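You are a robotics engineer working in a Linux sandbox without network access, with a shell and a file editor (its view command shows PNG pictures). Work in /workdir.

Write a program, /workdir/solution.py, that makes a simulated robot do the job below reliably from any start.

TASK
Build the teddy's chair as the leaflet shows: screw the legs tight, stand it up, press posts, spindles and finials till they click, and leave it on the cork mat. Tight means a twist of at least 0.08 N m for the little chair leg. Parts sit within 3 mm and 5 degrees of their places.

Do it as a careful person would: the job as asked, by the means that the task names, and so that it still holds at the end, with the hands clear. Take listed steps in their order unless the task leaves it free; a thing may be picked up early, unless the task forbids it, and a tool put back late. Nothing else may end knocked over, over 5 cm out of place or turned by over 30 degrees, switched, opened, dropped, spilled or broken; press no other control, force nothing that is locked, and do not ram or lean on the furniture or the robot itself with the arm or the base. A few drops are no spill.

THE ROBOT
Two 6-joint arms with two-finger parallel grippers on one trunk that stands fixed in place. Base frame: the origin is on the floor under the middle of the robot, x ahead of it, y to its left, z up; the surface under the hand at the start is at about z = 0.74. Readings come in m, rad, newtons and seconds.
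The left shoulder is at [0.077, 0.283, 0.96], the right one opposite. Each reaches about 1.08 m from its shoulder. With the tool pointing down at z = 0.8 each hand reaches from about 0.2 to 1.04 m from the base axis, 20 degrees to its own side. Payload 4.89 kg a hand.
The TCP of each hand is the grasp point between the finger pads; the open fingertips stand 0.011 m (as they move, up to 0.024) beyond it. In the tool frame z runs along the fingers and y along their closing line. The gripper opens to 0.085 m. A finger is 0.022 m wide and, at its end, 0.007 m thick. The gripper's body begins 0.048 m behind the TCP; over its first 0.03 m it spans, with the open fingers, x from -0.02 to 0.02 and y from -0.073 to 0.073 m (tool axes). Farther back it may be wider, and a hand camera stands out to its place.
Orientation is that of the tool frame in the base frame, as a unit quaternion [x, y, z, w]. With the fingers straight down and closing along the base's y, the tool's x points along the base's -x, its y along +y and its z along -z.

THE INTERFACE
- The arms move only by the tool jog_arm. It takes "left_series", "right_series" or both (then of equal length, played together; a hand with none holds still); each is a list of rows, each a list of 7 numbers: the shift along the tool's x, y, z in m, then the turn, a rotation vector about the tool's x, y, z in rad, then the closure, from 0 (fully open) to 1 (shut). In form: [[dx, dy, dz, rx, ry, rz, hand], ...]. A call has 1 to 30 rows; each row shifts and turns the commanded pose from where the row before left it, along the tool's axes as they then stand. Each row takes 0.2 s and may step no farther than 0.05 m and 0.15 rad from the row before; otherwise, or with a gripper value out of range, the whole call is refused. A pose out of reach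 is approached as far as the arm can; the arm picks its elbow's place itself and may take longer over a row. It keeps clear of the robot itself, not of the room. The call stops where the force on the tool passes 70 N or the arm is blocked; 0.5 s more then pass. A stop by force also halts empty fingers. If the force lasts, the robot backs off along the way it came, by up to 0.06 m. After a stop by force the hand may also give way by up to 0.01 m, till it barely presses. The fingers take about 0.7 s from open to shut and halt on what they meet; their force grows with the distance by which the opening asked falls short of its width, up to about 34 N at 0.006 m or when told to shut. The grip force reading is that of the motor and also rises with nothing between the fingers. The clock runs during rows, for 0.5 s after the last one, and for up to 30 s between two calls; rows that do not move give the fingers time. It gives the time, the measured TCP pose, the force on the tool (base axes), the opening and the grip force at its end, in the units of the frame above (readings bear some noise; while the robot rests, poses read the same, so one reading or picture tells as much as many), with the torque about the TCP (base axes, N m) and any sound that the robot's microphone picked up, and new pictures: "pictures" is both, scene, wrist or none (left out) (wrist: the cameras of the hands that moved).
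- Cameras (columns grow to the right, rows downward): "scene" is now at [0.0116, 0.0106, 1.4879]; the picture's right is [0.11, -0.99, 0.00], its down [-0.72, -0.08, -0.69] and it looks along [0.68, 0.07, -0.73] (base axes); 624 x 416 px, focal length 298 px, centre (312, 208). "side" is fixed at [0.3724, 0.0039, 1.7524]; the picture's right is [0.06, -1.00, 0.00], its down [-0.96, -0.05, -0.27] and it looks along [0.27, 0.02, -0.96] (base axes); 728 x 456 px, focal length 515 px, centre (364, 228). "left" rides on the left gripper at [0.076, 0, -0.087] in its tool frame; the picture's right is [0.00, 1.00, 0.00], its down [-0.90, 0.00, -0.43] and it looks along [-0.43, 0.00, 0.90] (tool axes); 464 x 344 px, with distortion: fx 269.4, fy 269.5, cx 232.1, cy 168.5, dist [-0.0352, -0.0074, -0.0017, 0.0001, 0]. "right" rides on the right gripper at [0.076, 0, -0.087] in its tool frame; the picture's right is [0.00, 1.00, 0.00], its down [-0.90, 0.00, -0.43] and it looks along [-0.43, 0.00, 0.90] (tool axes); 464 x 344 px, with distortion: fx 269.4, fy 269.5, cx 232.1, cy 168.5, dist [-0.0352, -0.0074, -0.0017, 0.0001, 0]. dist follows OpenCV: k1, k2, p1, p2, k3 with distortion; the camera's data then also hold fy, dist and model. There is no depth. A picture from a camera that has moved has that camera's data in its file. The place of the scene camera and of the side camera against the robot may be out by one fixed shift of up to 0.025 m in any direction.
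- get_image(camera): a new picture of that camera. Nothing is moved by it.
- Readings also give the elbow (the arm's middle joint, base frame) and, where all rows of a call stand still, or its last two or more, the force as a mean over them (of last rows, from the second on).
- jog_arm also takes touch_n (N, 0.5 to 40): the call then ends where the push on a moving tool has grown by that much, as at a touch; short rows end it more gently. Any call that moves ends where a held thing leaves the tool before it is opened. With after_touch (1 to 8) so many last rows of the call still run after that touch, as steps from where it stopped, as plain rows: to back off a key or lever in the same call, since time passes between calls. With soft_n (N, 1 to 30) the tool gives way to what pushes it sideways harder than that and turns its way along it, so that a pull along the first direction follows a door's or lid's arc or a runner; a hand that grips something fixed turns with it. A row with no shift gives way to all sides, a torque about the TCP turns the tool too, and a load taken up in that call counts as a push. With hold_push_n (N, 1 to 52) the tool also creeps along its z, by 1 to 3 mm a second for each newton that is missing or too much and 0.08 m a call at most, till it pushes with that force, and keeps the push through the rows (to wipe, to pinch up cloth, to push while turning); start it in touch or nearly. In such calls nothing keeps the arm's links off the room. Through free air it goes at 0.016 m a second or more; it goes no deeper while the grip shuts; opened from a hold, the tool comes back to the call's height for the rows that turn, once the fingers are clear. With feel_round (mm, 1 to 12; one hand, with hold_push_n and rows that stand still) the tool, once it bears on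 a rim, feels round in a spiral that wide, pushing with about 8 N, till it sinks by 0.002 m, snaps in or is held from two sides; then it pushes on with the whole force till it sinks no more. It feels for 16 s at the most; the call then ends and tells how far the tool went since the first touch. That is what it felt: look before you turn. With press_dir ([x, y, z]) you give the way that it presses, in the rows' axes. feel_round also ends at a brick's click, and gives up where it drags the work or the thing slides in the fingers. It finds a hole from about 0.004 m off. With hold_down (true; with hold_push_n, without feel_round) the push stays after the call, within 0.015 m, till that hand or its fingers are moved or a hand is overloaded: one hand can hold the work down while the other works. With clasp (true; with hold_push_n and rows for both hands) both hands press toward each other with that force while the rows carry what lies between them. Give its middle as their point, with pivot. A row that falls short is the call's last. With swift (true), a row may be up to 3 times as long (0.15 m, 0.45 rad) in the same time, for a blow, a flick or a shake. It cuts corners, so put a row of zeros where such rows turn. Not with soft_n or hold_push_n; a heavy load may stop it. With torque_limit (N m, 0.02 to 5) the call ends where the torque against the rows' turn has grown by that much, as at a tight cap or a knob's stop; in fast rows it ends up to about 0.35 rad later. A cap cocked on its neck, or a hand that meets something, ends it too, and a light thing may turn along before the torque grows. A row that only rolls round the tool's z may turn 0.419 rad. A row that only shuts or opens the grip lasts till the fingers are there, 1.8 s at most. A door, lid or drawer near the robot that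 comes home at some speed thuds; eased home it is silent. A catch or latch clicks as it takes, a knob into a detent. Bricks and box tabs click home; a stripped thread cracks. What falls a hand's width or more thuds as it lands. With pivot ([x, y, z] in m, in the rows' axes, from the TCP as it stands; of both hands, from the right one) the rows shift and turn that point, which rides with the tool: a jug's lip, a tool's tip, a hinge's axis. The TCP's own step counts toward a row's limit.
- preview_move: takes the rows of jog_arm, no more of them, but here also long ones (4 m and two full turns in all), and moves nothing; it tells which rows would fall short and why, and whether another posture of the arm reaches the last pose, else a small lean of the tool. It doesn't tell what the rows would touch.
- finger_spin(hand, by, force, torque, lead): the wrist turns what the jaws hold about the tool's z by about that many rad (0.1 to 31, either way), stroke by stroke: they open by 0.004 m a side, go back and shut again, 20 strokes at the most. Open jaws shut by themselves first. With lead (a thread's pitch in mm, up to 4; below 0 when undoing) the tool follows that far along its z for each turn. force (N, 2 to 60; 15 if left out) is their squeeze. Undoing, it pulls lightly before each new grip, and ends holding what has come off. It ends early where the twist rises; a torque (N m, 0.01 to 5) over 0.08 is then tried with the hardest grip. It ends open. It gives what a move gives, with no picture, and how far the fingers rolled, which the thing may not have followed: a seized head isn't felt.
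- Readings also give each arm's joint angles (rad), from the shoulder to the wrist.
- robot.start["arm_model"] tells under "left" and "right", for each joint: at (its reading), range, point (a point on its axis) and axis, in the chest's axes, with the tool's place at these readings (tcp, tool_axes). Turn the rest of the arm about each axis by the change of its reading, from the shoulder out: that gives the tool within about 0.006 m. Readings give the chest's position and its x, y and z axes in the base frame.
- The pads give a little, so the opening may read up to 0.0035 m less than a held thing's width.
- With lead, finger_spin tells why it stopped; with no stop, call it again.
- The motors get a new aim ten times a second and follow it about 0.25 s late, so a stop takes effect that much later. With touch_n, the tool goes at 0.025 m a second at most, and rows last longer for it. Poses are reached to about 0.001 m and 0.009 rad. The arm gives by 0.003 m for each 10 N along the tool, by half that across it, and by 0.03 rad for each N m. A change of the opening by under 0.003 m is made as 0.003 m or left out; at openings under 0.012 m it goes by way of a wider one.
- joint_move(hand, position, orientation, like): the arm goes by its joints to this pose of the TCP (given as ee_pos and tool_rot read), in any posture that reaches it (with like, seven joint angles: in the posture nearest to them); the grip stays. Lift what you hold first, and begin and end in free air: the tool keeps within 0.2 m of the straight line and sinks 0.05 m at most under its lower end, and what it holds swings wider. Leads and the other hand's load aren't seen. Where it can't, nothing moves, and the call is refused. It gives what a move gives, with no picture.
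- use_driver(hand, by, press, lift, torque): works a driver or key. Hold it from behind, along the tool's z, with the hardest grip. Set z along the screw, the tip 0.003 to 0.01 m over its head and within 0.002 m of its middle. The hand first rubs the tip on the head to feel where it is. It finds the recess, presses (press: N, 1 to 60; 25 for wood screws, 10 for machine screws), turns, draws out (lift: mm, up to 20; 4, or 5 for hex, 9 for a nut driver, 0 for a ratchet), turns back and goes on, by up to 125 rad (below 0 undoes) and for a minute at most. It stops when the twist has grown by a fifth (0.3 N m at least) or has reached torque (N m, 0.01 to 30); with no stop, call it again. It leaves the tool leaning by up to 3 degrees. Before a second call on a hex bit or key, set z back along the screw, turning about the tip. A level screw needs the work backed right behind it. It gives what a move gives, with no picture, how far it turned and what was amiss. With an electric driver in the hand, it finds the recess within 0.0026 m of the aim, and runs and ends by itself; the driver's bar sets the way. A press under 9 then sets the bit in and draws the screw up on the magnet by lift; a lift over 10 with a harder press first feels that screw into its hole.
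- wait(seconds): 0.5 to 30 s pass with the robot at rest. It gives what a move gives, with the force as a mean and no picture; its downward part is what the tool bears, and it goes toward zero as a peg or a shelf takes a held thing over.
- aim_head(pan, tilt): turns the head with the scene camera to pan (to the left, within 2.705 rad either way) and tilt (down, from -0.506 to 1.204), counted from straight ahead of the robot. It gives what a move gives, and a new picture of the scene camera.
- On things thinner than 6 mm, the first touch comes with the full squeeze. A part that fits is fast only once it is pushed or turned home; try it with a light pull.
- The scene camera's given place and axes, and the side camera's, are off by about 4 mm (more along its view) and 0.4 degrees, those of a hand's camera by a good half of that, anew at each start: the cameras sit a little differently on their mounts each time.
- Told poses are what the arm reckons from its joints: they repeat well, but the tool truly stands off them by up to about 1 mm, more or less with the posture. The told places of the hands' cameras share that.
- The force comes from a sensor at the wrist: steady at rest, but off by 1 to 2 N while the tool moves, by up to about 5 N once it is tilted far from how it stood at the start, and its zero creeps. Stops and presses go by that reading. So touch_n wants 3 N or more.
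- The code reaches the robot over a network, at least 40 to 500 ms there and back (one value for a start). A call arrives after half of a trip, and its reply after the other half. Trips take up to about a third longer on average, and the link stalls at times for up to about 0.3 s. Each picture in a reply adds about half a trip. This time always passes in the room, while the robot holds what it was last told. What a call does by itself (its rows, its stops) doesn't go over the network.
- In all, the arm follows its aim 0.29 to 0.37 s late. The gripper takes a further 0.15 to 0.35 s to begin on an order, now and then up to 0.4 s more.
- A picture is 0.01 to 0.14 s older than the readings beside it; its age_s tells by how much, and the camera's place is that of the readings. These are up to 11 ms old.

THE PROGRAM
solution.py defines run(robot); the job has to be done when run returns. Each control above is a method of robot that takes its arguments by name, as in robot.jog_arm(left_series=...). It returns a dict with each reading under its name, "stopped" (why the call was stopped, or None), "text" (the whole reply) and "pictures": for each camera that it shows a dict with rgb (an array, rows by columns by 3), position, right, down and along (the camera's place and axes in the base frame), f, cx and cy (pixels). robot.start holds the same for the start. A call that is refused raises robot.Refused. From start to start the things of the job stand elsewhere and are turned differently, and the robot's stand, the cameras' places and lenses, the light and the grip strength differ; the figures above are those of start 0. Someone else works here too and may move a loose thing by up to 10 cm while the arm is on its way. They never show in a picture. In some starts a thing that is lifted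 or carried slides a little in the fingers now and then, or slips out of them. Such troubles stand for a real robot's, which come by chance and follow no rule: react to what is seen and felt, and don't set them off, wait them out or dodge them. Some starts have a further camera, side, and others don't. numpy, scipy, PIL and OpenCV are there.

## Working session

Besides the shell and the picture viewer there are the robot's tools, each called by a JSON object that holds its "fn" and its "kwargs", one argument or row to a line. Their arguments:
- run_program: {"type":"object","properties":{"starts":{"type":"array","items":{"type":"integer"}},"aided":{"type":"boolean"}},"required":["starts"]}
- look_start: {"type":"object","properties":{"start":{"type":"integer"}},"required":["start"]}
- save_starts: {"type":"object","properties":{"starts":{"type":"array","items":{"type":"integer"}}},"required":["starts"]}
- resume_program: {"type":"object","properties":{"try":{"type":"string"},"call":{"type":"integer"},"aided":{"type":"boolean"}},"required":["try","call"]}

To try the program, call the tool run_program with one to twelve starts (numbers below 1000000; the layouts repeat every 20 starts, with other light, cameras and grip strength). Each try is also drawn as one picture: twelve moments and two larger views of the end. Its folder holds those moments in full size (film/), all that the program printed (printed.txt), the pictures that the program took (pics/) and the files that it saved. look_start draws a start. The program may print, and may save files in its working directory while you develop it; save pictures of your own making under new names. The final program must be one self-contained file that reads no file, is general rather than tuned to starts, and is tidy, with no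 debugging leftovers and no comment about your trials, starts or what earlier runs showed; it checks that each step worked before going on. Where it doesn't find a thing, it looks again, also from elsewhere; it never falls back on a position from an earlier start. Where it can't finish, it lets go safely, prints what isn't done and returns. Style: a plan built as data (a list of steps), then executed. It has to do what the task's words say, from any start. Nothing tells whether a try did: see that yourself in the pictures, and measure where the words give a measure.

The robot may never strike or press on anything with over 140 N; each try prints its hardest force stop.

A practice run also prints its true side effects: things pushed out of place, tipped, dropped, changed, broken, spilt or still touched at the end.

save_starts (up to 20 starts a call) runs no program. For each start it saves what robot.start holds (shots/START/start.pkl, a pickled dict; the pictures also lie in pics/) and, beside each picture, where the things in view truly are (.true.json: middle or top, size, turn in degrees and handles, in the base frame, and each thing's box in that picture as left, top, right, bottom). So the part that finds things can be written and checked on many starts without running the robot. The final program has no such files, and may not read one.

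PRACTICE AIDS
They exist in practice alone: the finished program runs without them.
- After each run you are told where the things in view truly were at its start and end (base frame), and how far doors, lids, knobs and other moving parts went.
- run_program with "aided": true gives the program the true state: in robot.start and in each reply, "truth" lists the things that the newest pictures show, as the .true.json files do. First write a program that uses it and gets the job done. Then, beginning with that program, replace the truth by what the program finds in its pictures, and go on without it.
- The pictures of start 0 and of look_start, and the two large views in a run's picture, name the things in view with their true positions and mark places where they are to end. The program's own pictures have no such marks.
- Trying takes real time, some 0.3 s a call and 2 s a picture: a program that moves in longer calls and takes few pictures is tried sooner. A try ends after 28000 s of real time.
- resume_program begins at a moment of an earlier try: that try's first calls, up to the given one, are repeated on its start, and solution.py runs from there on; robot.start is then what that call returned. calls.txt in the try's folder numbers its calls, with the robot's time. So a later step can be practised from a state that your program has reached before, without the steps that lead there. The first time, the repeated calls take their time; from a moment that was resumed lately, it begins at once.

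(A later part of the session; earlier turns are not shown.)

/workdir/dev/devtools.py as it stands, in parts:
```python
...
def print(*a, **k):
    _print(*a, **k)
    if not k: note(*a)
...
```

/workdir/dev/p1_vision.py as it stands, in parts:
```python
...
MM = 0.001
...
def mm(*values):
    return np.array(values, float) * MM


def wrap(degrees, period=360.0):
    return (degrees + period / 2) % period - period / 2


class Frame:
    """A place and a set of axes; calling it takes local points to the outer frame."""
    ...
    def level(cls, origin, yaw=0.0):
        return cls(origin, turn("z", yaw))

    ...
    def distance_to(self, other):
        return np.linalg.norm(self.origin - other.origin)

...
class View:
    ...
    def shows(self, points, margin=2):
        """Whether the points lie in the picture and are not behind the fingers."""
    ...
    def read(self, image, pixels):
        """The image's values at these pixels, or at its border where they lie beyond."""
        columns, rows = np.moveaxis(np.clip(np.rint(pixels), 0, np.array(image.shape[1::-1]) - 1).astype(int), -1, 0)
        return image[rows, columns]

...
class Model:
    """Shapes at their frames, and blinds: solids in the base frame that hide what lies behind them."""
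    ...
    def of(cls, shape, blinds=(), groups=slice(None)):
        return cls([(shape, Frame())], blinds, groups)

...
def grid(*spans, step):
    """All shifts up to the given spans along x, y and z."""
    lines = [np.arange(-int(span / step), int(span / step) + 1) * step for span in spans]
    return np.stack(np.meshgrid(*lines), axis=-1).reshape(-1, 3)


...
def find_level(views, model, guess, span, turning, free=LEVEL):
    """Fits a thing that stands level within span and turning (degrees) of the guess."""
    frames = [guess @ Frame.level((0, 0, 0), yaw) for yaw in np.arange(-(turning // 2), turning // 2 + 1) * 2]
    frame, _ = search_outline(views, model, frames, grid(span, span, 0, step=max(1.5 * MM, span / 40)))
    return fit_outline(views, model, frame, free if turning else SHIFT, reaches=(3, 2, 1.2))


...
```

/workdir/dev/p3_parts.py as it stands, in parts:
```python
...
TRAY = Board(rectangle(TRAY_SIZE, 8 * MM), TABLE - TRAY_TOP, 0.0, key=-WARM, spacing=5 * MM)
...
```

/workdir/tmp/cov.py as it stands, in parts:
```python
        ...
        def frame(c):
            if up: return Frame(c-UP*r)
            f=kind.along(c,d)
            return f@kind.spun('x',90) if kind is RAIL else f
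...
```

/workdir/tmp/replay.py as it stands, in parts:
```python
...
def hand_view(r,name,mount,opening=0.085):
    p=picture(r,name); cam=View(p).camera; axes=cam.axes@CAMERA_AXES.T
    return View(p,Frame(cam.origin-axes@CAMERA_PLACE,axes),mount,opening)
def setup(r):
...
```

View /workdir/tmp/b.png

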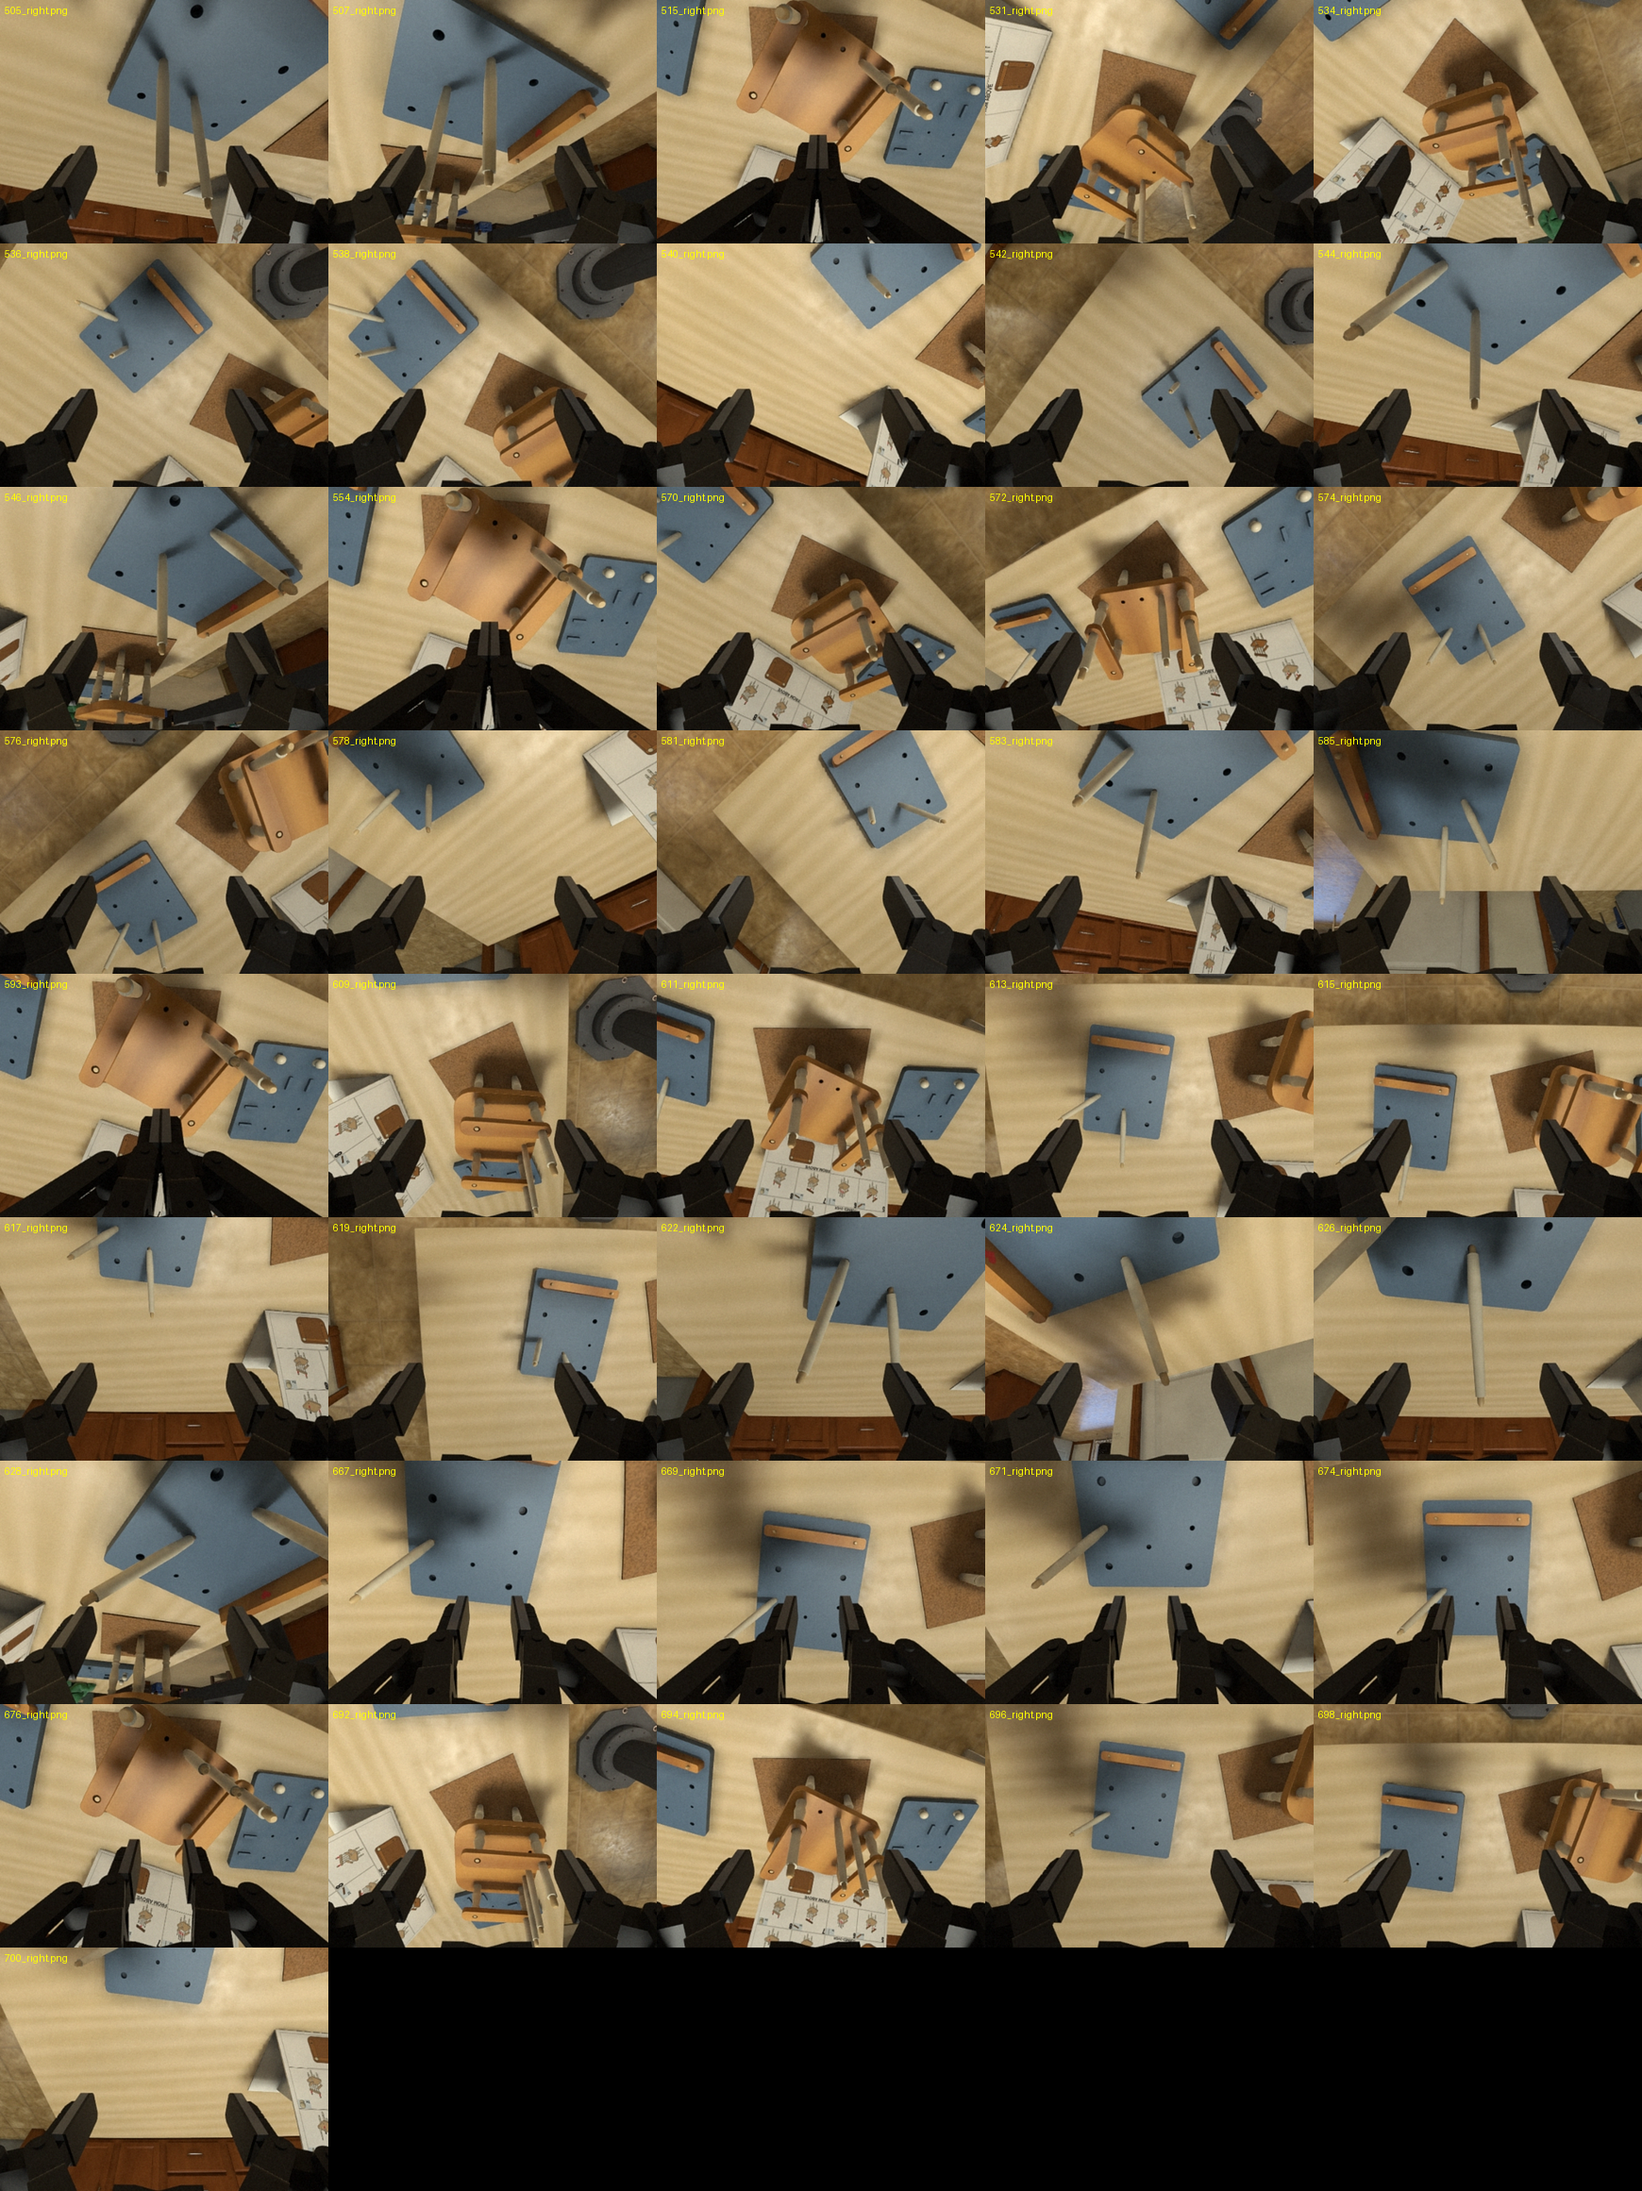

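```bash
cd /workdir && cat > tmp/tr89b.py <<'E'
exec(open('/workdir/tmp/replay.py').read())
r='058_start89'; j=setup(r)
t0=j.trays['right']; print('start',(t0.origin*1000).round(1),round(t0.yaw,1))
g=Frame.level(t0.origin+mm(40,-40,0),-19)
for n in (785,787,791,830,832,836,867):
    v=hand_view(r,f'{n}_right',j.right.mount)
    fit=find_level([v],Model.of(TRAY),g,40*MM,8)
    d=(fit.frame.origin-t0.origin)*1000
    print(n,d.round(1),round(np.linalg.norm(d),1),round(fit.frame.yaw-t0.yaw,1),round(fit.share,2))
E
timeout 500 python3 tmp/tr89b.py; python3 -c "
from PIL import Image
i=Image.open('/workdir/runs/058_start89/film.png'); print(i.size)"; grep -rl "start89\|start 89" --include=*.txt --include=*.json --include=*.log . 2>/dev/null | head
```

```text
start [ 720.2 -404.9  760. ] 0.0
785 [ 37.8 -52.    0. ] 64.2 -19.4 0.98
787 [ 38.  -52.7   0. ] 65.0 -19.4 0.99
791 [ 37.8 -51.3   0. ] 63.7 -19.3 0.97
830 [ 38. -52.   0.] 64.4 -19.4 0.98
832 [ 38.7 -52.8   0. ] 65.5 -19.4 0.98
836 [ 38.  -52.3   0. ] 64.6 -19.4 0.76
867 [ 38.  -51.9   0. ] 64.3 -19.4 0.84
(1280, 1000)
```

View /workdir/runs/058_start89/film.png

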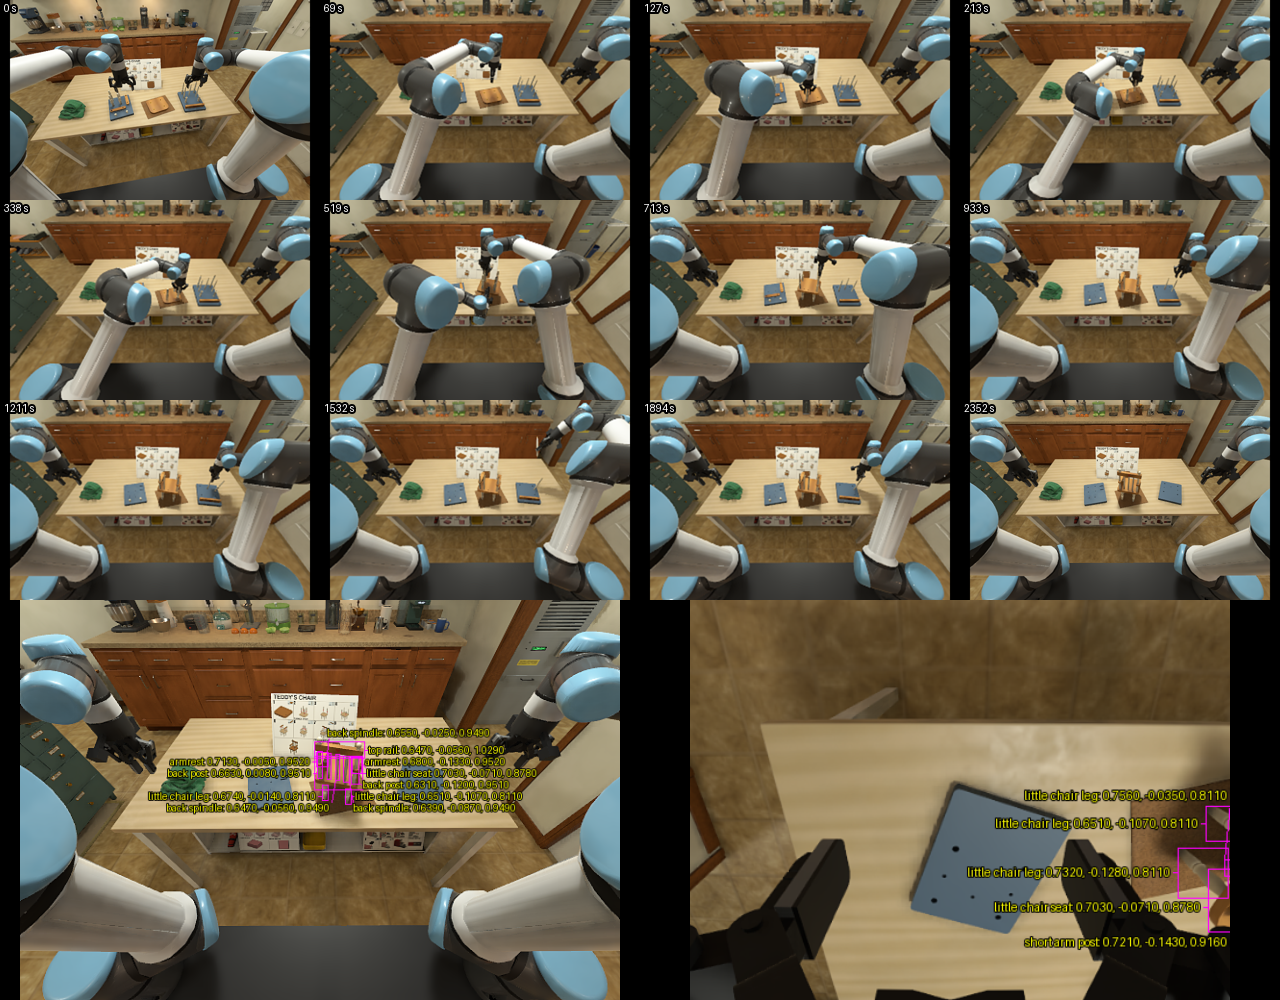

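```bash
cd /workdir && cat > tmp/trays_end.py <<'E'
# how far each tray ended from where it was first measured
import sys,io,contextlib
exec(open('/workdir/tmp/replay.py').read())
r=sys.argv[1]
with contextlib.redirect_stdout(io.StringIO()):
    j=setup(r)
    names=sorted((os.path.basename(f)[:-4] for f in glob.glob(f'/workdir/runs/{r}/pics/*.png')),key=lambda n:-int(n.split('_')[0]))
    out=[]
    for side in ('left','right'):
        t0=j.trays[side]; res=None
        for n in [n for n in names if n.endswith(('left','right'))][:40]:
            v=hand_view(r,n,j.arms[n.split('_')[1]].mount)
            if v.shows(t0(grid(0.1,0.08,0,step=0.04))).mean()<0.5: continue
            fit=find_level([v],Model.of(TRAY),t0,15*MM,4)
            if fit.share<0.7: fit=find_level([v],Model.of(TRAY),t0,100*MM,24)
            if fit.share>0.7:
                res=f'{side} {n:10s} {1000*t0.distance_to(fit.frame):5.1f} mm {wrap(fit.frame.yaw-t0.yaw):5.1f} deg ({fit.share:.2f})'; break
        out.append(res or f'{side} not measured')
print(r,' | '.join(out))
E
nproc; ls -d runs/058_* runs/056_* | xargs -n1 basename | OMP_NUM_THREADS=1 timeout 570 xargs -P 4 -n1 python3 tmp/trays_end.py 2>&1 | sort
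```

```text
2
056_start69 left 1057_left    3.0 mm   0.0 deg (0.77) | right 1091_right   1.3 mm   0.0 deg (0.89)
056_start70 left 595_right    1.5 mm   0.3 deg (1.00) | right 595_right    1.3 mm  -0.1 deg (1.00)
056_start71 left 694_right    1.3 mm  -0.9 deg (0.97) | right 694_right    0.9 mm  -0.1 deg (0.82)
056_start72 left 572_left     2.2 mm   0.1 deg (1.00) | right 572_left     1.6 mm   0.2 deg (0.96)
056_start73 left 580_left     0.1 mm   0.1 deg (1.00) | right 580_left     0.7 mm  -0.1 deg (0.98)
056_start74 left 544_right    1.6 mm  -0.1 deg (1.00) | right 544_right    0.3 mm  -0.1 deg (0.99)
056_start75 left 559_right    4.5 mm  -0.1 deg (0.84) | right 559_right    1.2 mm   0.1 deg (0.95)
056_start76 left 554_right    2.8 mm  -0.4 deg (0.84) | right 554_right    1.7 mm  -0.1 deg (0.89)
056_start77 left 617_right    6.4 mm  -0.0 deg (0.94) | right 617_right    0.8 mm   0.0 deg (0.79)
056_start78 left 729_right    4.8 mm   0.1 deg (0.97) | right 737_right    1.2 mm   0.0 deg (0.72)
056_start79 left 585_left     1.1 mm   0.1 deg (1.00) | right 585_left     2.4 mm  -0.1 deg (0.97)
056_start80 left 624_left     1.3 mm   0.1 deg (0.97) | right 624_left     0.3 mm  -0.1 deg (0.94)
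058_start81 left 565_right    2.7 mm   0.2 deg (0.86) | right 565_right    0.1 mm  -0.1 deg (0.87)
058_start82 left 574_right    5.8 mm  -0.1 deg (0.86) | right 574_right    2.3 mm  -0.2 deg (1.00)
058_start83 left 597_left     0.2 mm   0.1 deg (1.00) | right 597_left     0.9 mm   0.1 deg (0.94)
058_start84 left 625_right    2.4 mm  -0.2 deg (0.86) | right 625_right    1.0 mm  -0.0 deg (1.00)
058_start85 left 575_left     1.3 mm   0.1 deg (1.00) | right 575_left     2.9 mm   0.5 deg (0.98)
058_start86 left 591_right    2.3 mm   0.1 deg (0.95) | right 591_right    1.0 mm  -0.2 deg (1.00)
058_start87 left 587_right    5.1 mm   0.1 deg (0.99) | right 581_left     1.8 mm  -0.4 deg (0.76)
058_start88 left 581_right    3.0 mm   0.3 deg (0.96) | right 581_right    0.8 mm  -0.2 deg (1.00)
058_start89 left 930_right    1.1 mm  -0.6 deg (0.90) | right 930_right   64.3 mm -19.6 deg (1.00)
058_start90 left 602_right    3.7 mm   0.3 deg (0.96) | right 602_right    0.4 mm  -0.3 deg (0.81)
058_start91 left 587_right    1.9 mm  -0.6 deg (1.00) | right 587_right    0.9 mm  -0.1 deg (1.00)
058_start92 left 624_left     2.1 mm   0.1 deg (0.98) | right 624_left     1.3 mm  -0.0 deg (0.90)
```

```bash
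cd /workdir && sed -n 573,812p solution.py; sed -n 1686,1795p solution.py; sed -n 1076,1131p solution.py; sed -n 2143,2186p solution.py; sed -n 2245,2277p solution.py
```

```text
class Arm:
    """One arm. While it carries a part or has the chair, held is that thing's frame in the tool's.

    Misses counts what has gone wrong since it took its load, and dead ends are poses it was kept from.
    """

    def __init__(self, body, side):
        self.body, self.side = body, side
        self.sign = 1 if side == "left" else -1
        self.closure = float(np.clip(1 - self.opening / FULL_OPENING, 0, 1))
        self.mount = Frame(CAMERA_PLACE, CAMERA_AXES)
        self.base = np.array([0.06, self.sign * 0.42, 0.96])
        self.load, self.held, self.has_chair = None, None, False
        self.misses, self.dead_ends = 0, []

    def reading(self, name):
        return np.array(self.body.readings[f"{self.side}_{name}"], float)

    @property
    def tool(self):
        return Frame(self.reading("ee_pos"), Rotation.from_quat(self.reading("tool_rot")).as_matrix())

    @property
    def opening(self):
        return float(self.reading("gripper_width"))

    @property
    def roll(self):
        """How far the last joint stands from its middle, as a turn about the tool's z."""
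        return -self.sign * self.reading("joint angles")[6]

    @property
    def is_flipped(self):
        """Whether the wrist is folded the other way, as it is for the level hand."""
        return self.reading("joint angles")[5] < 0

    def bearing(self, point):
        """The tool's yaw over this point with the last joint in its middle."""
        x, y, _ = np.moveaxis(point - self.base, -1, 0)
        offset = np.arcsin(WRIST_ASIDE / np.maximum(np.hypot(x, y), WRIST_ASIDE))
        return np.degrees(np.arctan2(y, x) + self.sign * offset)

    def posture(self, frame):
        """How the arm stands, elbow up, with the tool at this frame. The origin may be many points."""
        wrist = frame.backed(WRIST_ABOVE).origin
        heading = np.radians(self.bearing(wrist))
        side = np.stack([-np.sin(heading), np.cos(heading), 0 * heading], axis=-1)
        spoke = unit(np.cross(frame.axes[:, 2], side))
        knuckle = wrist - WRIST_BEHIND * spoke
        forearm = knuckle + self.sign * WRIST_ASIDE * side
        x, y, _ = np.moveaxis(-spoke @ frame.axes, -1, 0)
        return Posture(np.degrees(np.arctan2(y, x)), ARM_LENGTH - np.linalg.norm(forearm - self.base, axis=-1),
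                       (wrist, knuckle, forearm))

    def spare_reach(self, points):
        """How much farther the arm could stretch with the tool pointing down at these points."""
        return self.posture(Frame(points, pointing_down())).spare

    def reaches(self, frame, twist=ROLL_RANGE):
        """Whether the arm gets there, leaving out poses like those at which it was held up before."""
        posture = self.posture(frame)
        return (abs(posture.twist) < twist and posture.spare > 8 * MM
                and not any(end.at_height(frame.origin[2]).distance_to(frame) < 25 * MM and end.angle_to(frame) < 25
                            for end in self.dead_ends))

    def crossing(self, point):
        """How far the point lies beyond the middle, on the other arm's side."""
        return max(0.0, -self.sign * point[1] - 50 * MM)

    def within_reach(self, frame, spare=8 * MM):
        """The frame, drawn toward the arm's base as far as needed."""
        inward = unit((self.base - frame.origin) * [1, 1, 0])
        while self.posture(frame).spare < spare:
            frame = frame.shifted(inward * 2 * MM)
        return frame

    def balls(self, frame, opening):
        """Middles and radii of balls that cover the hand and the forearm with the tool at this frame."""
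        points, radii = hand_balls(opening)
        wrist, knuckle, forearm = self.posture(frame).joints
        way = forearm - self.base
        bend = np.sqrt(max(0, ARM_LENGTH ** 2 - way @ way)) / 2
        elbow = self.base + way / 2 + bend * unit(np.cross(way, np.cross(UP, way)))
        joints = np.r_[np.linspace(wrist, knuckle, 3), np.linspace(knuckle, forearm, 3), np.linspace(forearm, elbow, 9)]
        return np.r_[frame(points), joints], np.r_[radii, [60 * MM] * len(joints)]

    def room(self, solids, frame, opening, shifts=np.zeros((1, 3))):
        """The least room that the solids leave the hand and the forearm at this frame, so shifted."""
        points, radii = self.balls(frame, opening)
        return clearance(solids, points + shifts[:, None], radii)

    def row(self, shift=(0, 0, 0), spin=(0, 0, 0)):
        return [*map(float, shift), *map(float, spin), self.closure]

    def rows(self, start, end, pace=0.045, swing=0.14):
        shift = end.origin - start.origin
        spin = Rotation.from_matrix(start.axes.T @ end.axes).as_rotvec()
        needs = 1, np.linalg.norm(shift) / pace, -shift[2] / SINKING_PACE, np.linalg.norm(spin) / swing
        count = int(np.ceil(max(needs)))
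        step = Rotation.from_rotvec(spin / count).as_matrix()
        rows, axes = [], start.axes
        for _ in range(count):
            rows.append(self.row(shift @ axes / count, spin / count))
            axes = axes @ step
        return rows

    def rolling(self, angle, pace=0.41):
        count = int(np.ceil(abs(angle) / pace))
        return [self.row(spin=(0, 0, angle / count)) for _ in range(count)]

    def play(self, rows, **options):
        for first in range(0, len(rows), 30):
            reply = self.body.do("jog_arm", **{f"{self.side}_series": rows[first:first + 30]}, **options)
            if reply["stopped"]:
                break
        check("left the tool" not in reply["text"], f"the {self.side} hand lost what it held")
        return reply

    def move(self, *targets, pace=0.045, swing=0.14):
        """Through free air by way of the targets; the last must be reached."""
        rows, start, free = [], self.tool, self.reading("force")
        for target in targets:
            rows += self.rows(start, target, pace, swing)
            start = target
        for _ in range(3):
            stop = self.play(rows)["stopped"]
            if stop:
                break
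            if not self.is_at(start):
                self.play([self.row()] * 3)
            if self.is_at(start):
                return
            if np.linalg.norm(self.reading("force") - free) > 12:
                stop = "it bears on something"
                break
            rows = self.rows(self.tool, start, pace, swing)
        self.dead_ends.append(start)
        raise Trouble(f"the {self.side} arm does not get to {start.origin.round(3)}: {stop or 'out of reach'}")

    def rest(self):
        self.body.do("wait", seconds=1.0)

    def is_at(self, target):
        return self.tool.distance_to(target) < 4 * MM and self.tool.angle_to(target) < 1.5

    def yaws(self, *frames):
        """The tool's yaws at these frames, counted the way that the last joint can turn."""
        return [self.bearing(frame.origin) + self.posture(frame).twist for frame in frames]

    def route(self, target, bow):
        """Frames about 20 mm apart on a way to the target that is bowed away from the robot."""
        tool = self.tool
        way, yaws = target.origin - tool.origin, self.yaws(tool, target)
        turns = Slerp([0, 0.5, 1], Rotation.from_matrix([tool.axes, pointing_down(np.mean(yaws)), target.axes]))
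        count = 3 + int(max((np.hypot(*way[:2]) + abs(bow)) / (20 * MM), np.ptp(yaws) / 20))
        return [Frame(tool.origin + share * way + [bow * np.sin(np.pi * share), 0, 0], turns(share).as_matrix())
                for share in np.linspace(0, 1, count)]

    def travel(self, target, height):
        """Up to height, across and down to target, turning the wrist the way its joint allows."""
        tool = self.tool
        start, end = (f if f.origin[2] > height - MM else self.within_reach(f.at_height(height))
                      for f in (tool, target))
        yaws = self.yaws(start, end)
        middle = Frame((start.origin + end.origin) / 2, pointing_down(np.mean(yaws)))
        stops = [start, *([middle] if abs(yaws[1] - yaws[0]) > 130 else []), end]
        self.move(*[b for a, b in zip([tool] + stops, stops)
                    if min(a.distance_to(b), b.distance_to(target)) > MM or b is middle], target)

    def settle(self, target, point=(0, 0, 0), tolerance=0.6 * MM, tries=5):
        """Creeps on until the given point of the tool stands over its target."""
        for _ in range(tries):
            tool = self.tool
            miss = target(point) - tool(point)
            lean = Rotation.from_matrix(tool.axes.T @ target.axes).as_rotvec()
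            lean[np.degrees(np.abs(lean)) < 0.45] = 0
            if np.hypot(*miss[:2]) < tolerance and abs(miss[2]) < MM and not lean.any():
                return
            axes = tool.axes @ Rotation.from_rotvec(0.7 * lean).as_matrix()
            self.play(self.rows(tool, Frame(tool(point) + 0.7 * miss - axes @ point, axes)))

    def slide(self, shift, pace, **options):
        """A straight shift of the commanded pose, in base axes."""
        tool = self.tool
        return self.play(self.rows(tool, tool.shifted(shift), pace), **options)

    def creep_to(self, target, touch=5, pace=4 * MM):
        """Slowly to the target; tells whether it touched something on the way."""
        return bool(self.play(self.rows(self.tool, target, pace), touch_n=touch)["stopped"])

    def back_off(self, distance):
        self.slide(-distance * self.tool.axes[:, 2], 20 * MM)

    def lower_to(self, z, touch=4, pace=1.5 * MM):
        """Straight down to this height; tells whether it touched something on the way."""
        return bool(self.slide(UP * (z - self.tool.origin[2]), pace, touch_n=touch)["stopped"])

    def upward_force(self, shift=0.0):
        """The mean upward force on the tool at rest, after a small step along the tool."""
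        self.play([self.row((0, 0, shift))] + [self.row()] * 3)
        return self.reading("mean force")[2]

    def push(self, force):
        self.play([self.row()] * 6, hold_push_n=force)

    def ease_off(self, free):
        """Rises until the upward force is back near what it was in free air."""
        for _ in range(4):
            load = self.reading("force")[2] - free
            if load < 3:
                break
            self.slide(UP * load * GIVE, 3 * MM)

    def aim_opening(self, opening):
        """Sets the opening that the next rows ask for."""
        self.closure = float(np.clip(1 - opening / FULL_OPENING, 0, 1))

    def grip(self, opening):
        self.aim_opening(opening)
        self.play([self.row()])
        return self.opening

    def take_hold(self, part, frame, grip):
        """Notes how the part, which stood at frame, sits now that the fingers have centred it."""
        held = grip.inverse()
        held.origin[::2] = self.tool.local(frame.origin)[::2]
        self.load, self.held = part, part.kind.likest(held, part.kind.grip.inverse())
        part.hand, part.lost, self.misses = self.side, False, 0

    @property
    def is_empty(self):
        return self.opening < 3 * MM

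    def holds_properly(self):
        return self.misses < 2 and self.load.kind.is_usual(self.held.inverse())

    def swing_to(self, target, like):
        """By the joints to target, in the posture nearest to the given angles."""
        reply = self.body.do("joint_move", hand=self.side, position=target.origin.tolist(), like=like,
                             orientation=Rotation.from_matrix(target.axes).as_quat().tolist())
# ---------------------------------------------------------------- getting a part into a hand

# Grip is the tool's frame in the part's; withdrawal the shift after which the rise over everything is free.
Grasp = namedtuple("Grasp", "cost arm grip opening withdrawal rise")
PAD = 11 * MM
HOP = UP * 6 * MM


def across(kind, side, way, pitch=0):
    """Tool axes, in the part's frame, for a hand that comes from this side, and the width it meets."""
    ahead = way * kind.lengthwise
    closing = np.cross(-side, ahead)
    width = 2 * (kind.shape.half[0] if kind.round else kind.shape.half @ np.abs(closing))
    return np.c_[ahead, closing, -side] @ turn("y", pitch), width


def sides(kind, first, step):
    return Rotation.from_rotvec(np.radians(np.arange(0, 360, step))[:, None] * kind.lengthwise).apply(first)


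def side_holds(kind, way, pitch):
    """Costs and places of the TCP, along the part and along the tool's x and z, for pads that cross it."""
    cos, sin = np.cos(np.radians(pitch)), np.sin(np.radians(abs(pitch)))
    for spot, depth in itertools.product(kind.spots - kind.middle, mm(3, 4, 5.5, 7.5, 10)):
        tip = (depth - PAD * sin) / cos
        contact = PAD / cos + min(PAD / cos, tip / sin if pitch else 1.0)
        if min(kind.length / 2 - abs(spot) + contact / 2, contact) > 4.5 * MM:
            yield (12 * MM / depth + abs(spot) / 0.1,
                   spot + way * np.sign(pitch) * (PAD / cos - contact / 2), 0.0, tip - FINGER_REACH)


def end_holds(kind, way, pitch):
    """The same for pads that lie along one end of the part."""
    usual = kind.shape.top - kind.hold + FINGER_REACH / 2 if kind.round else 40 * MM
    for inset, aside in itertools.product((*mm(6, 14, 26), usual), mm(0, 7, -7)):
        if 4 * MM < inset < kind.length / 2 + 5 * MM:
            yield (1 + 8 * MM / inset + abs(aside) / (5 * MM),
                   way * np.sign(pitch) * (inset - kind.length / 2), aside, -FINGER_REACH / 2)


def grips_on(kind, frame):
    """Grips on a part that is at this frame, each with a cost and the width to be gripped."""
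    top = kind.nearest_side(frame.axes[2] * [1, 1, not kind.round] + 1e-9)
    for side, way, pitch in itertools.product(sides(kind, top, 12 if kind.round else 90), (1, -1), range(-90, 91, 15)):
        axes, width = across(kind, side, way, pitch)
        lean = 180 - Frame(axes=frame.axes @ axes).tilt
        if lean < 78 and abs(frame.axes[2] @ axes[:, 1]) < 0.75 and (way > 0 or abs(pitch) < 90):
            holds = [*side_holds(kind, way, pitch)] if abs(pitch) < 80 else []
            holds += end_holds(kind, way, pitch) if abs(pitch) > 50 else []
            for cost, along, x, z in holds:
                origin = kind.shape.centre + along * kind.lengthwise + axes @ [x, 0, z]
                cost += lean / 25 + max(0, lean - 48) / 3 + min(abs(pitch), 90 - abs(pitch)) / 45
                yield cost, Frame(origin, axes), width


def can_meet(given, opening, taking, width):
    """Whether two hands can have these grips on a part at once, roughly square to each other."""
    return (-0.35 < taking.axes[:, 2] @ given.axes[:, 2] < 0.55
            and gap_between(given, opening, taking, width + 18 * MM) > 2 * MM)


def usual_taking(kind, given, opening):
    """The usual grip, or one a little off it, that a second hand can take while the first has this one."""
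    shifts = mm([0, 0, 0], [0, 0, 4], [0, 0, 9.5]) if kind.round else np.outer((0, 7, -7, 14, -14), mm(1, 0, 0))
    facing = kind.spun("z", np.degrees(np.arctan2(*given.axes[1::-1, 2]))) if kind.round else Frame()
    grips = (facing @ like @ kind.grip.shifted(shift) for shift in shifts for like in kind.likenesses())
    return next((grip for grip in grips if can_meet(given, opening, grip, kind.width)), None)


def passing_taking(kind, given, opening):
    """A grip across a round part that a second hand can take, and from which it can pass it back."""
    if not kind.round:
        return None
    for spot, side in itertools.product(kind.spots, sides(kind, unit(given.axes[:, 1] * [1, 1, 0]), 90)):
        axes, width = across(kind, side, -1)
        grip = Frame(spot * kind.lengthwise + side * FINGER_REACH / 2, axes)
        if can_meet(given, opening, grip, width) and usual_taking(kind, grip, width):
            return grip
    return None


def taking_grip(kind, given, opening):
    return usual_taking(kind, given, opening) or passing_taking(kind, given, opening)


def passes(kind, grip, width):
    """How many times the part changes hands on the way from this grip to the usual one; 3 if it cannot."""
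    if kind.is_usual(grip):
        return 0
    return 1 if usual_taking(kind, grip, width) else 2 if passing_taking(kind, grip, width) else 3


def shoves(kind, frame):
    """Ways to shove a part: the point of its skin to push at, the direction, how far, and where it then lies."""
    centre, lengthwise = frame(kind.shape.centre), frame.axes @ kind.lengthwise
    if kind is FINIAL or abs(lengthwise[2]) > 0.9:
        contacts = [(0.0, turn("z", yaw)[:, 0]) for yaw in range(0, 360, 45)]
    else:
        ahead = unit(lengthwise * [1, 1, 0])
        contacts = [(-0.5, ahead), (0.5, -ahead)]
        contacts += itertools.product((-0.45, -0.25, 0, 0.25, 0.45), np.outer((1, -1), np.cross(UP, ahead)))
    for (share, way), distance in itertools.product(contacts, mm(18, 40)):
        lever = share * kind.length * lengthwise
        moment, inertia = np.cross(lever, way)[2], kind.length ** 2 / 12
        impulse = distance / (inertia + moment ** 2)
        axes = turn("z", np.degrees(impulse * moment)) @ frame.axes
        after = Frame(centre + impulse * inertia * way - axes @ kind.shape.centre, axes)
        yield centre + lever - way * kind.girth * (abs(share) < 0.5), way, distance, after


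                                          if not part.lost and not self.holder_of(part)))

    def clear_height(self, arm):
        """The height at which the hand and its load pass over everything, even if trouble has swung the load."""
        below = [FINGER_REACH]
        if arm.load:
            below.append(arm.load.kind.length * bool(arm.misses))
            below += [-arm.load.kind.extent(Frame(axes=axes) @ arm.held)[0]
                      for axes in (arm.tool.axes, pointing_down())]
        return self.skyline() + max(below) + 20 * MM

    def spare_spot(self, arm):
        """A free place on the table, beside this hand's tray."""
        return (self.trays[arm.side] @ Frame(mm(-10, arm.sign * 180, 0))).at_height(TABLE)

    def park(self, arm):
        """Gets a hand out of the way; with a part in it, it stays over the table."""
        if arm.load:
            spot = self.spare_spot(arm).at_height(self.clear_height(arm)).origin
            place, height = arm.within_reach(Frame(spot, pointing_down(arm.bearing(spot)))), 0.0
        else:
            place, height = Frame([0.5, arm.sign * 0.5, PARKING_HEIGHT], pointing_down()), PARKING_HEIGHT
        if not arm.has_chair and not arm.is_at(place):
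            arm.travel(place, max(height, self.clear_height(arm) if self.seat else 0))

    def go(self, arm, target):
        self.park(self.other(arm))
        arm.travel(target, self.clear_height(arm))

    def look_from(self, arm, place):
        self.go(arm, place)
        return arm.look()

    def low_route(self, arm, target, bow):
        """A bowed way to the target on which the hand and its load just pass over everything."""
        kind, solids = arm.load.kind, [*self.floors(), *self.backdrop(), self.seat_solid(), *self.solids([arm.load])]
        load, girth = arm.held(kind.line()), np.median(kind.shape.half) + 18 * MM
        stations = arm.route(target, bow)
        apart = np.abs(np.subtract.outer(*[np.arange(len(stations))] * 2))
        for _ in range(2):
            hands, radii = zip(*(arm.balls(station, arm.opening) for station in stations))
            loads = np.array([station(load) for station in stations]) - UP * (kind.slack - girth)
            heights = [station.origin[2] for station in stations] + lift_needed(
                solids, np.concatenate([hands, loads], axis=1), np.r_[radii[0] + 12 * MM, [girth] * len(load)])
            heights[[0, -1]] = np.maximum(heights[[0, -1]], [arm.tool.origin[2], target.origin[2]])
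            heights = np.max(heights - apart * 38 * MM, axis=1)
            stations = [arm.within_reach(station.at_height(height)) for station, height in zip(stations, heights)]
        return stations

    def carry(self, arm, target):
        """Takes the load there no higher than need be, so that it does not fall far if it slips."""
        self.park(self.other(arm))
        route = min((self.low_route(arm, target, bow) for bow in mm(0, 45, -45, 90)),
                    key=lambda stations: sum(station.origin[2] - TABLE - arm.load.kind.hold for station in stations))
        arm.move(*route, target)

    def follow_load(self, arm, view):
        """Sees how the part now sits in the fingers."""
        find = {LEG: find_held_leg, ARMREST: find_held_armrest, RAIL: find_held_rail}.get(arm.load.kind)
        frame = view.tool @ arm.held
        frame = find(view, frame) if find else frame
        if frame is None:
            arm.misses += 1
            raise Trouble(f"the {arm.load.kind.name} does not sit well in the hand")
        arm.held = view.tool.inverse() @ frame

    def bring(self, part):
        """Holds the part a little over its place, with both freshly seen; gives the force in free air."""
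        arm, kind = self.arms[part.hand], part.kind
        for _ in range(2):
            self.carry(arm, arm.within_reach(self.tool_at_home(part).raised(kind.lead + kind.slack)))
            view = arm.look()
            self.follow_load(arm, view)
            if self.follow_seat(arm, view):
                break
        else:
            raise Trouble("the seat is not seen well enough")
        free, above = arm.reading("force")[2], self.tool_at_home(part).raised(kind.lead + 5 * MM)
        arm.move(arm.within_reach(above.raised(kind.slack - 8 * MM)), pace=0.02)
        if not arm.creep_to(above, touch=4, pace=2.5 * MM):
            arm.settle(above, arm.held.origin, 0.35 * MM if kind is LEG else 0.6 * MM, tries=8)
        return free

    def set_in(self, part, rest):
        """Brings the part and lowers it until it rests about so high over its place, or clicks."""
        arm, clicks = self.arms[part.hand], self.body.clicks
        free = self.bring(part)
        home = self.tool_at_home(part).origin[2]

        def is_in():
            return self.body.clicks > clicks or touched and arm.tool.origin[2] < home + rest + 2.5 * MM

        touched = arm.reading("force")[2] > free + 4 or arm.lower_to(home - 5 * MM)
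        if arm.misses and touched and not is_in() and arm.tool.origin[2] < home + part.kind.lead + 3 * MM:
            arm.play([arm.row()] * 6, hold_push_n=8, feel_round=3)
        if not is_in():
            self.gauge(part)
            raise Trouble(f"the {part.kind.name} did not go in")
        return free

    def press_in(self, part):
        """Presses the part until it clicks: by the grip, then with shut fingers on its top."""
        self.fetch(part)
        arm, clicks = self.arms[part.hand], self.body.clicks
        if not part.fitted:
            free = self.set_in(part, SNAP_DEPTH)
            self.press(arm, (13, 21, 28, 35, 42) if part.kind in (BACK_POST, SPINDLE) else (13, 21), clicks, free)
            part.fitted = True
            self.let_go(arm, part)
        if self.body.clicks == clicks:
            top = part.home @ part.kind.grip.at_height(part.kind.shape.top + FINGER_REACH)
            arm.aim_opening(40 * MM)
            view = self.look_from(arm, arm.within_reach((self.seat @ top).raised(16 * MM)))
            check(self.follow_seat(arm, view), "the chair has moved")
            top = self.seat @ top
            arm.grip(0)
            arm.move(top.raised(8 * MM))
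            arm.settle(top.raised(8 * MM))
            free = arm.reading("force")[2]
            if not arm.lower_to(top.origin[2] - 4 * MM):
                part.stray, part.fitted, part.lost = self.frame_of(part), False, True
                raise Trouble(f"the {part.kind.name} is not in its place")
            self.press(arm, (25, 33, 42, 52), clicks, free)
            arm.slide(UP * 20 * MM, 10 * MM)
        check(self.body.clicks > clicks, f"the {part.kind.name} did not click")

    def press(self, arm, forces, clicks, free):
        for force in forces:
            if self.body.clicks > clicks:
                break
            arm.push(force)
        arm.ease_off(free)
```

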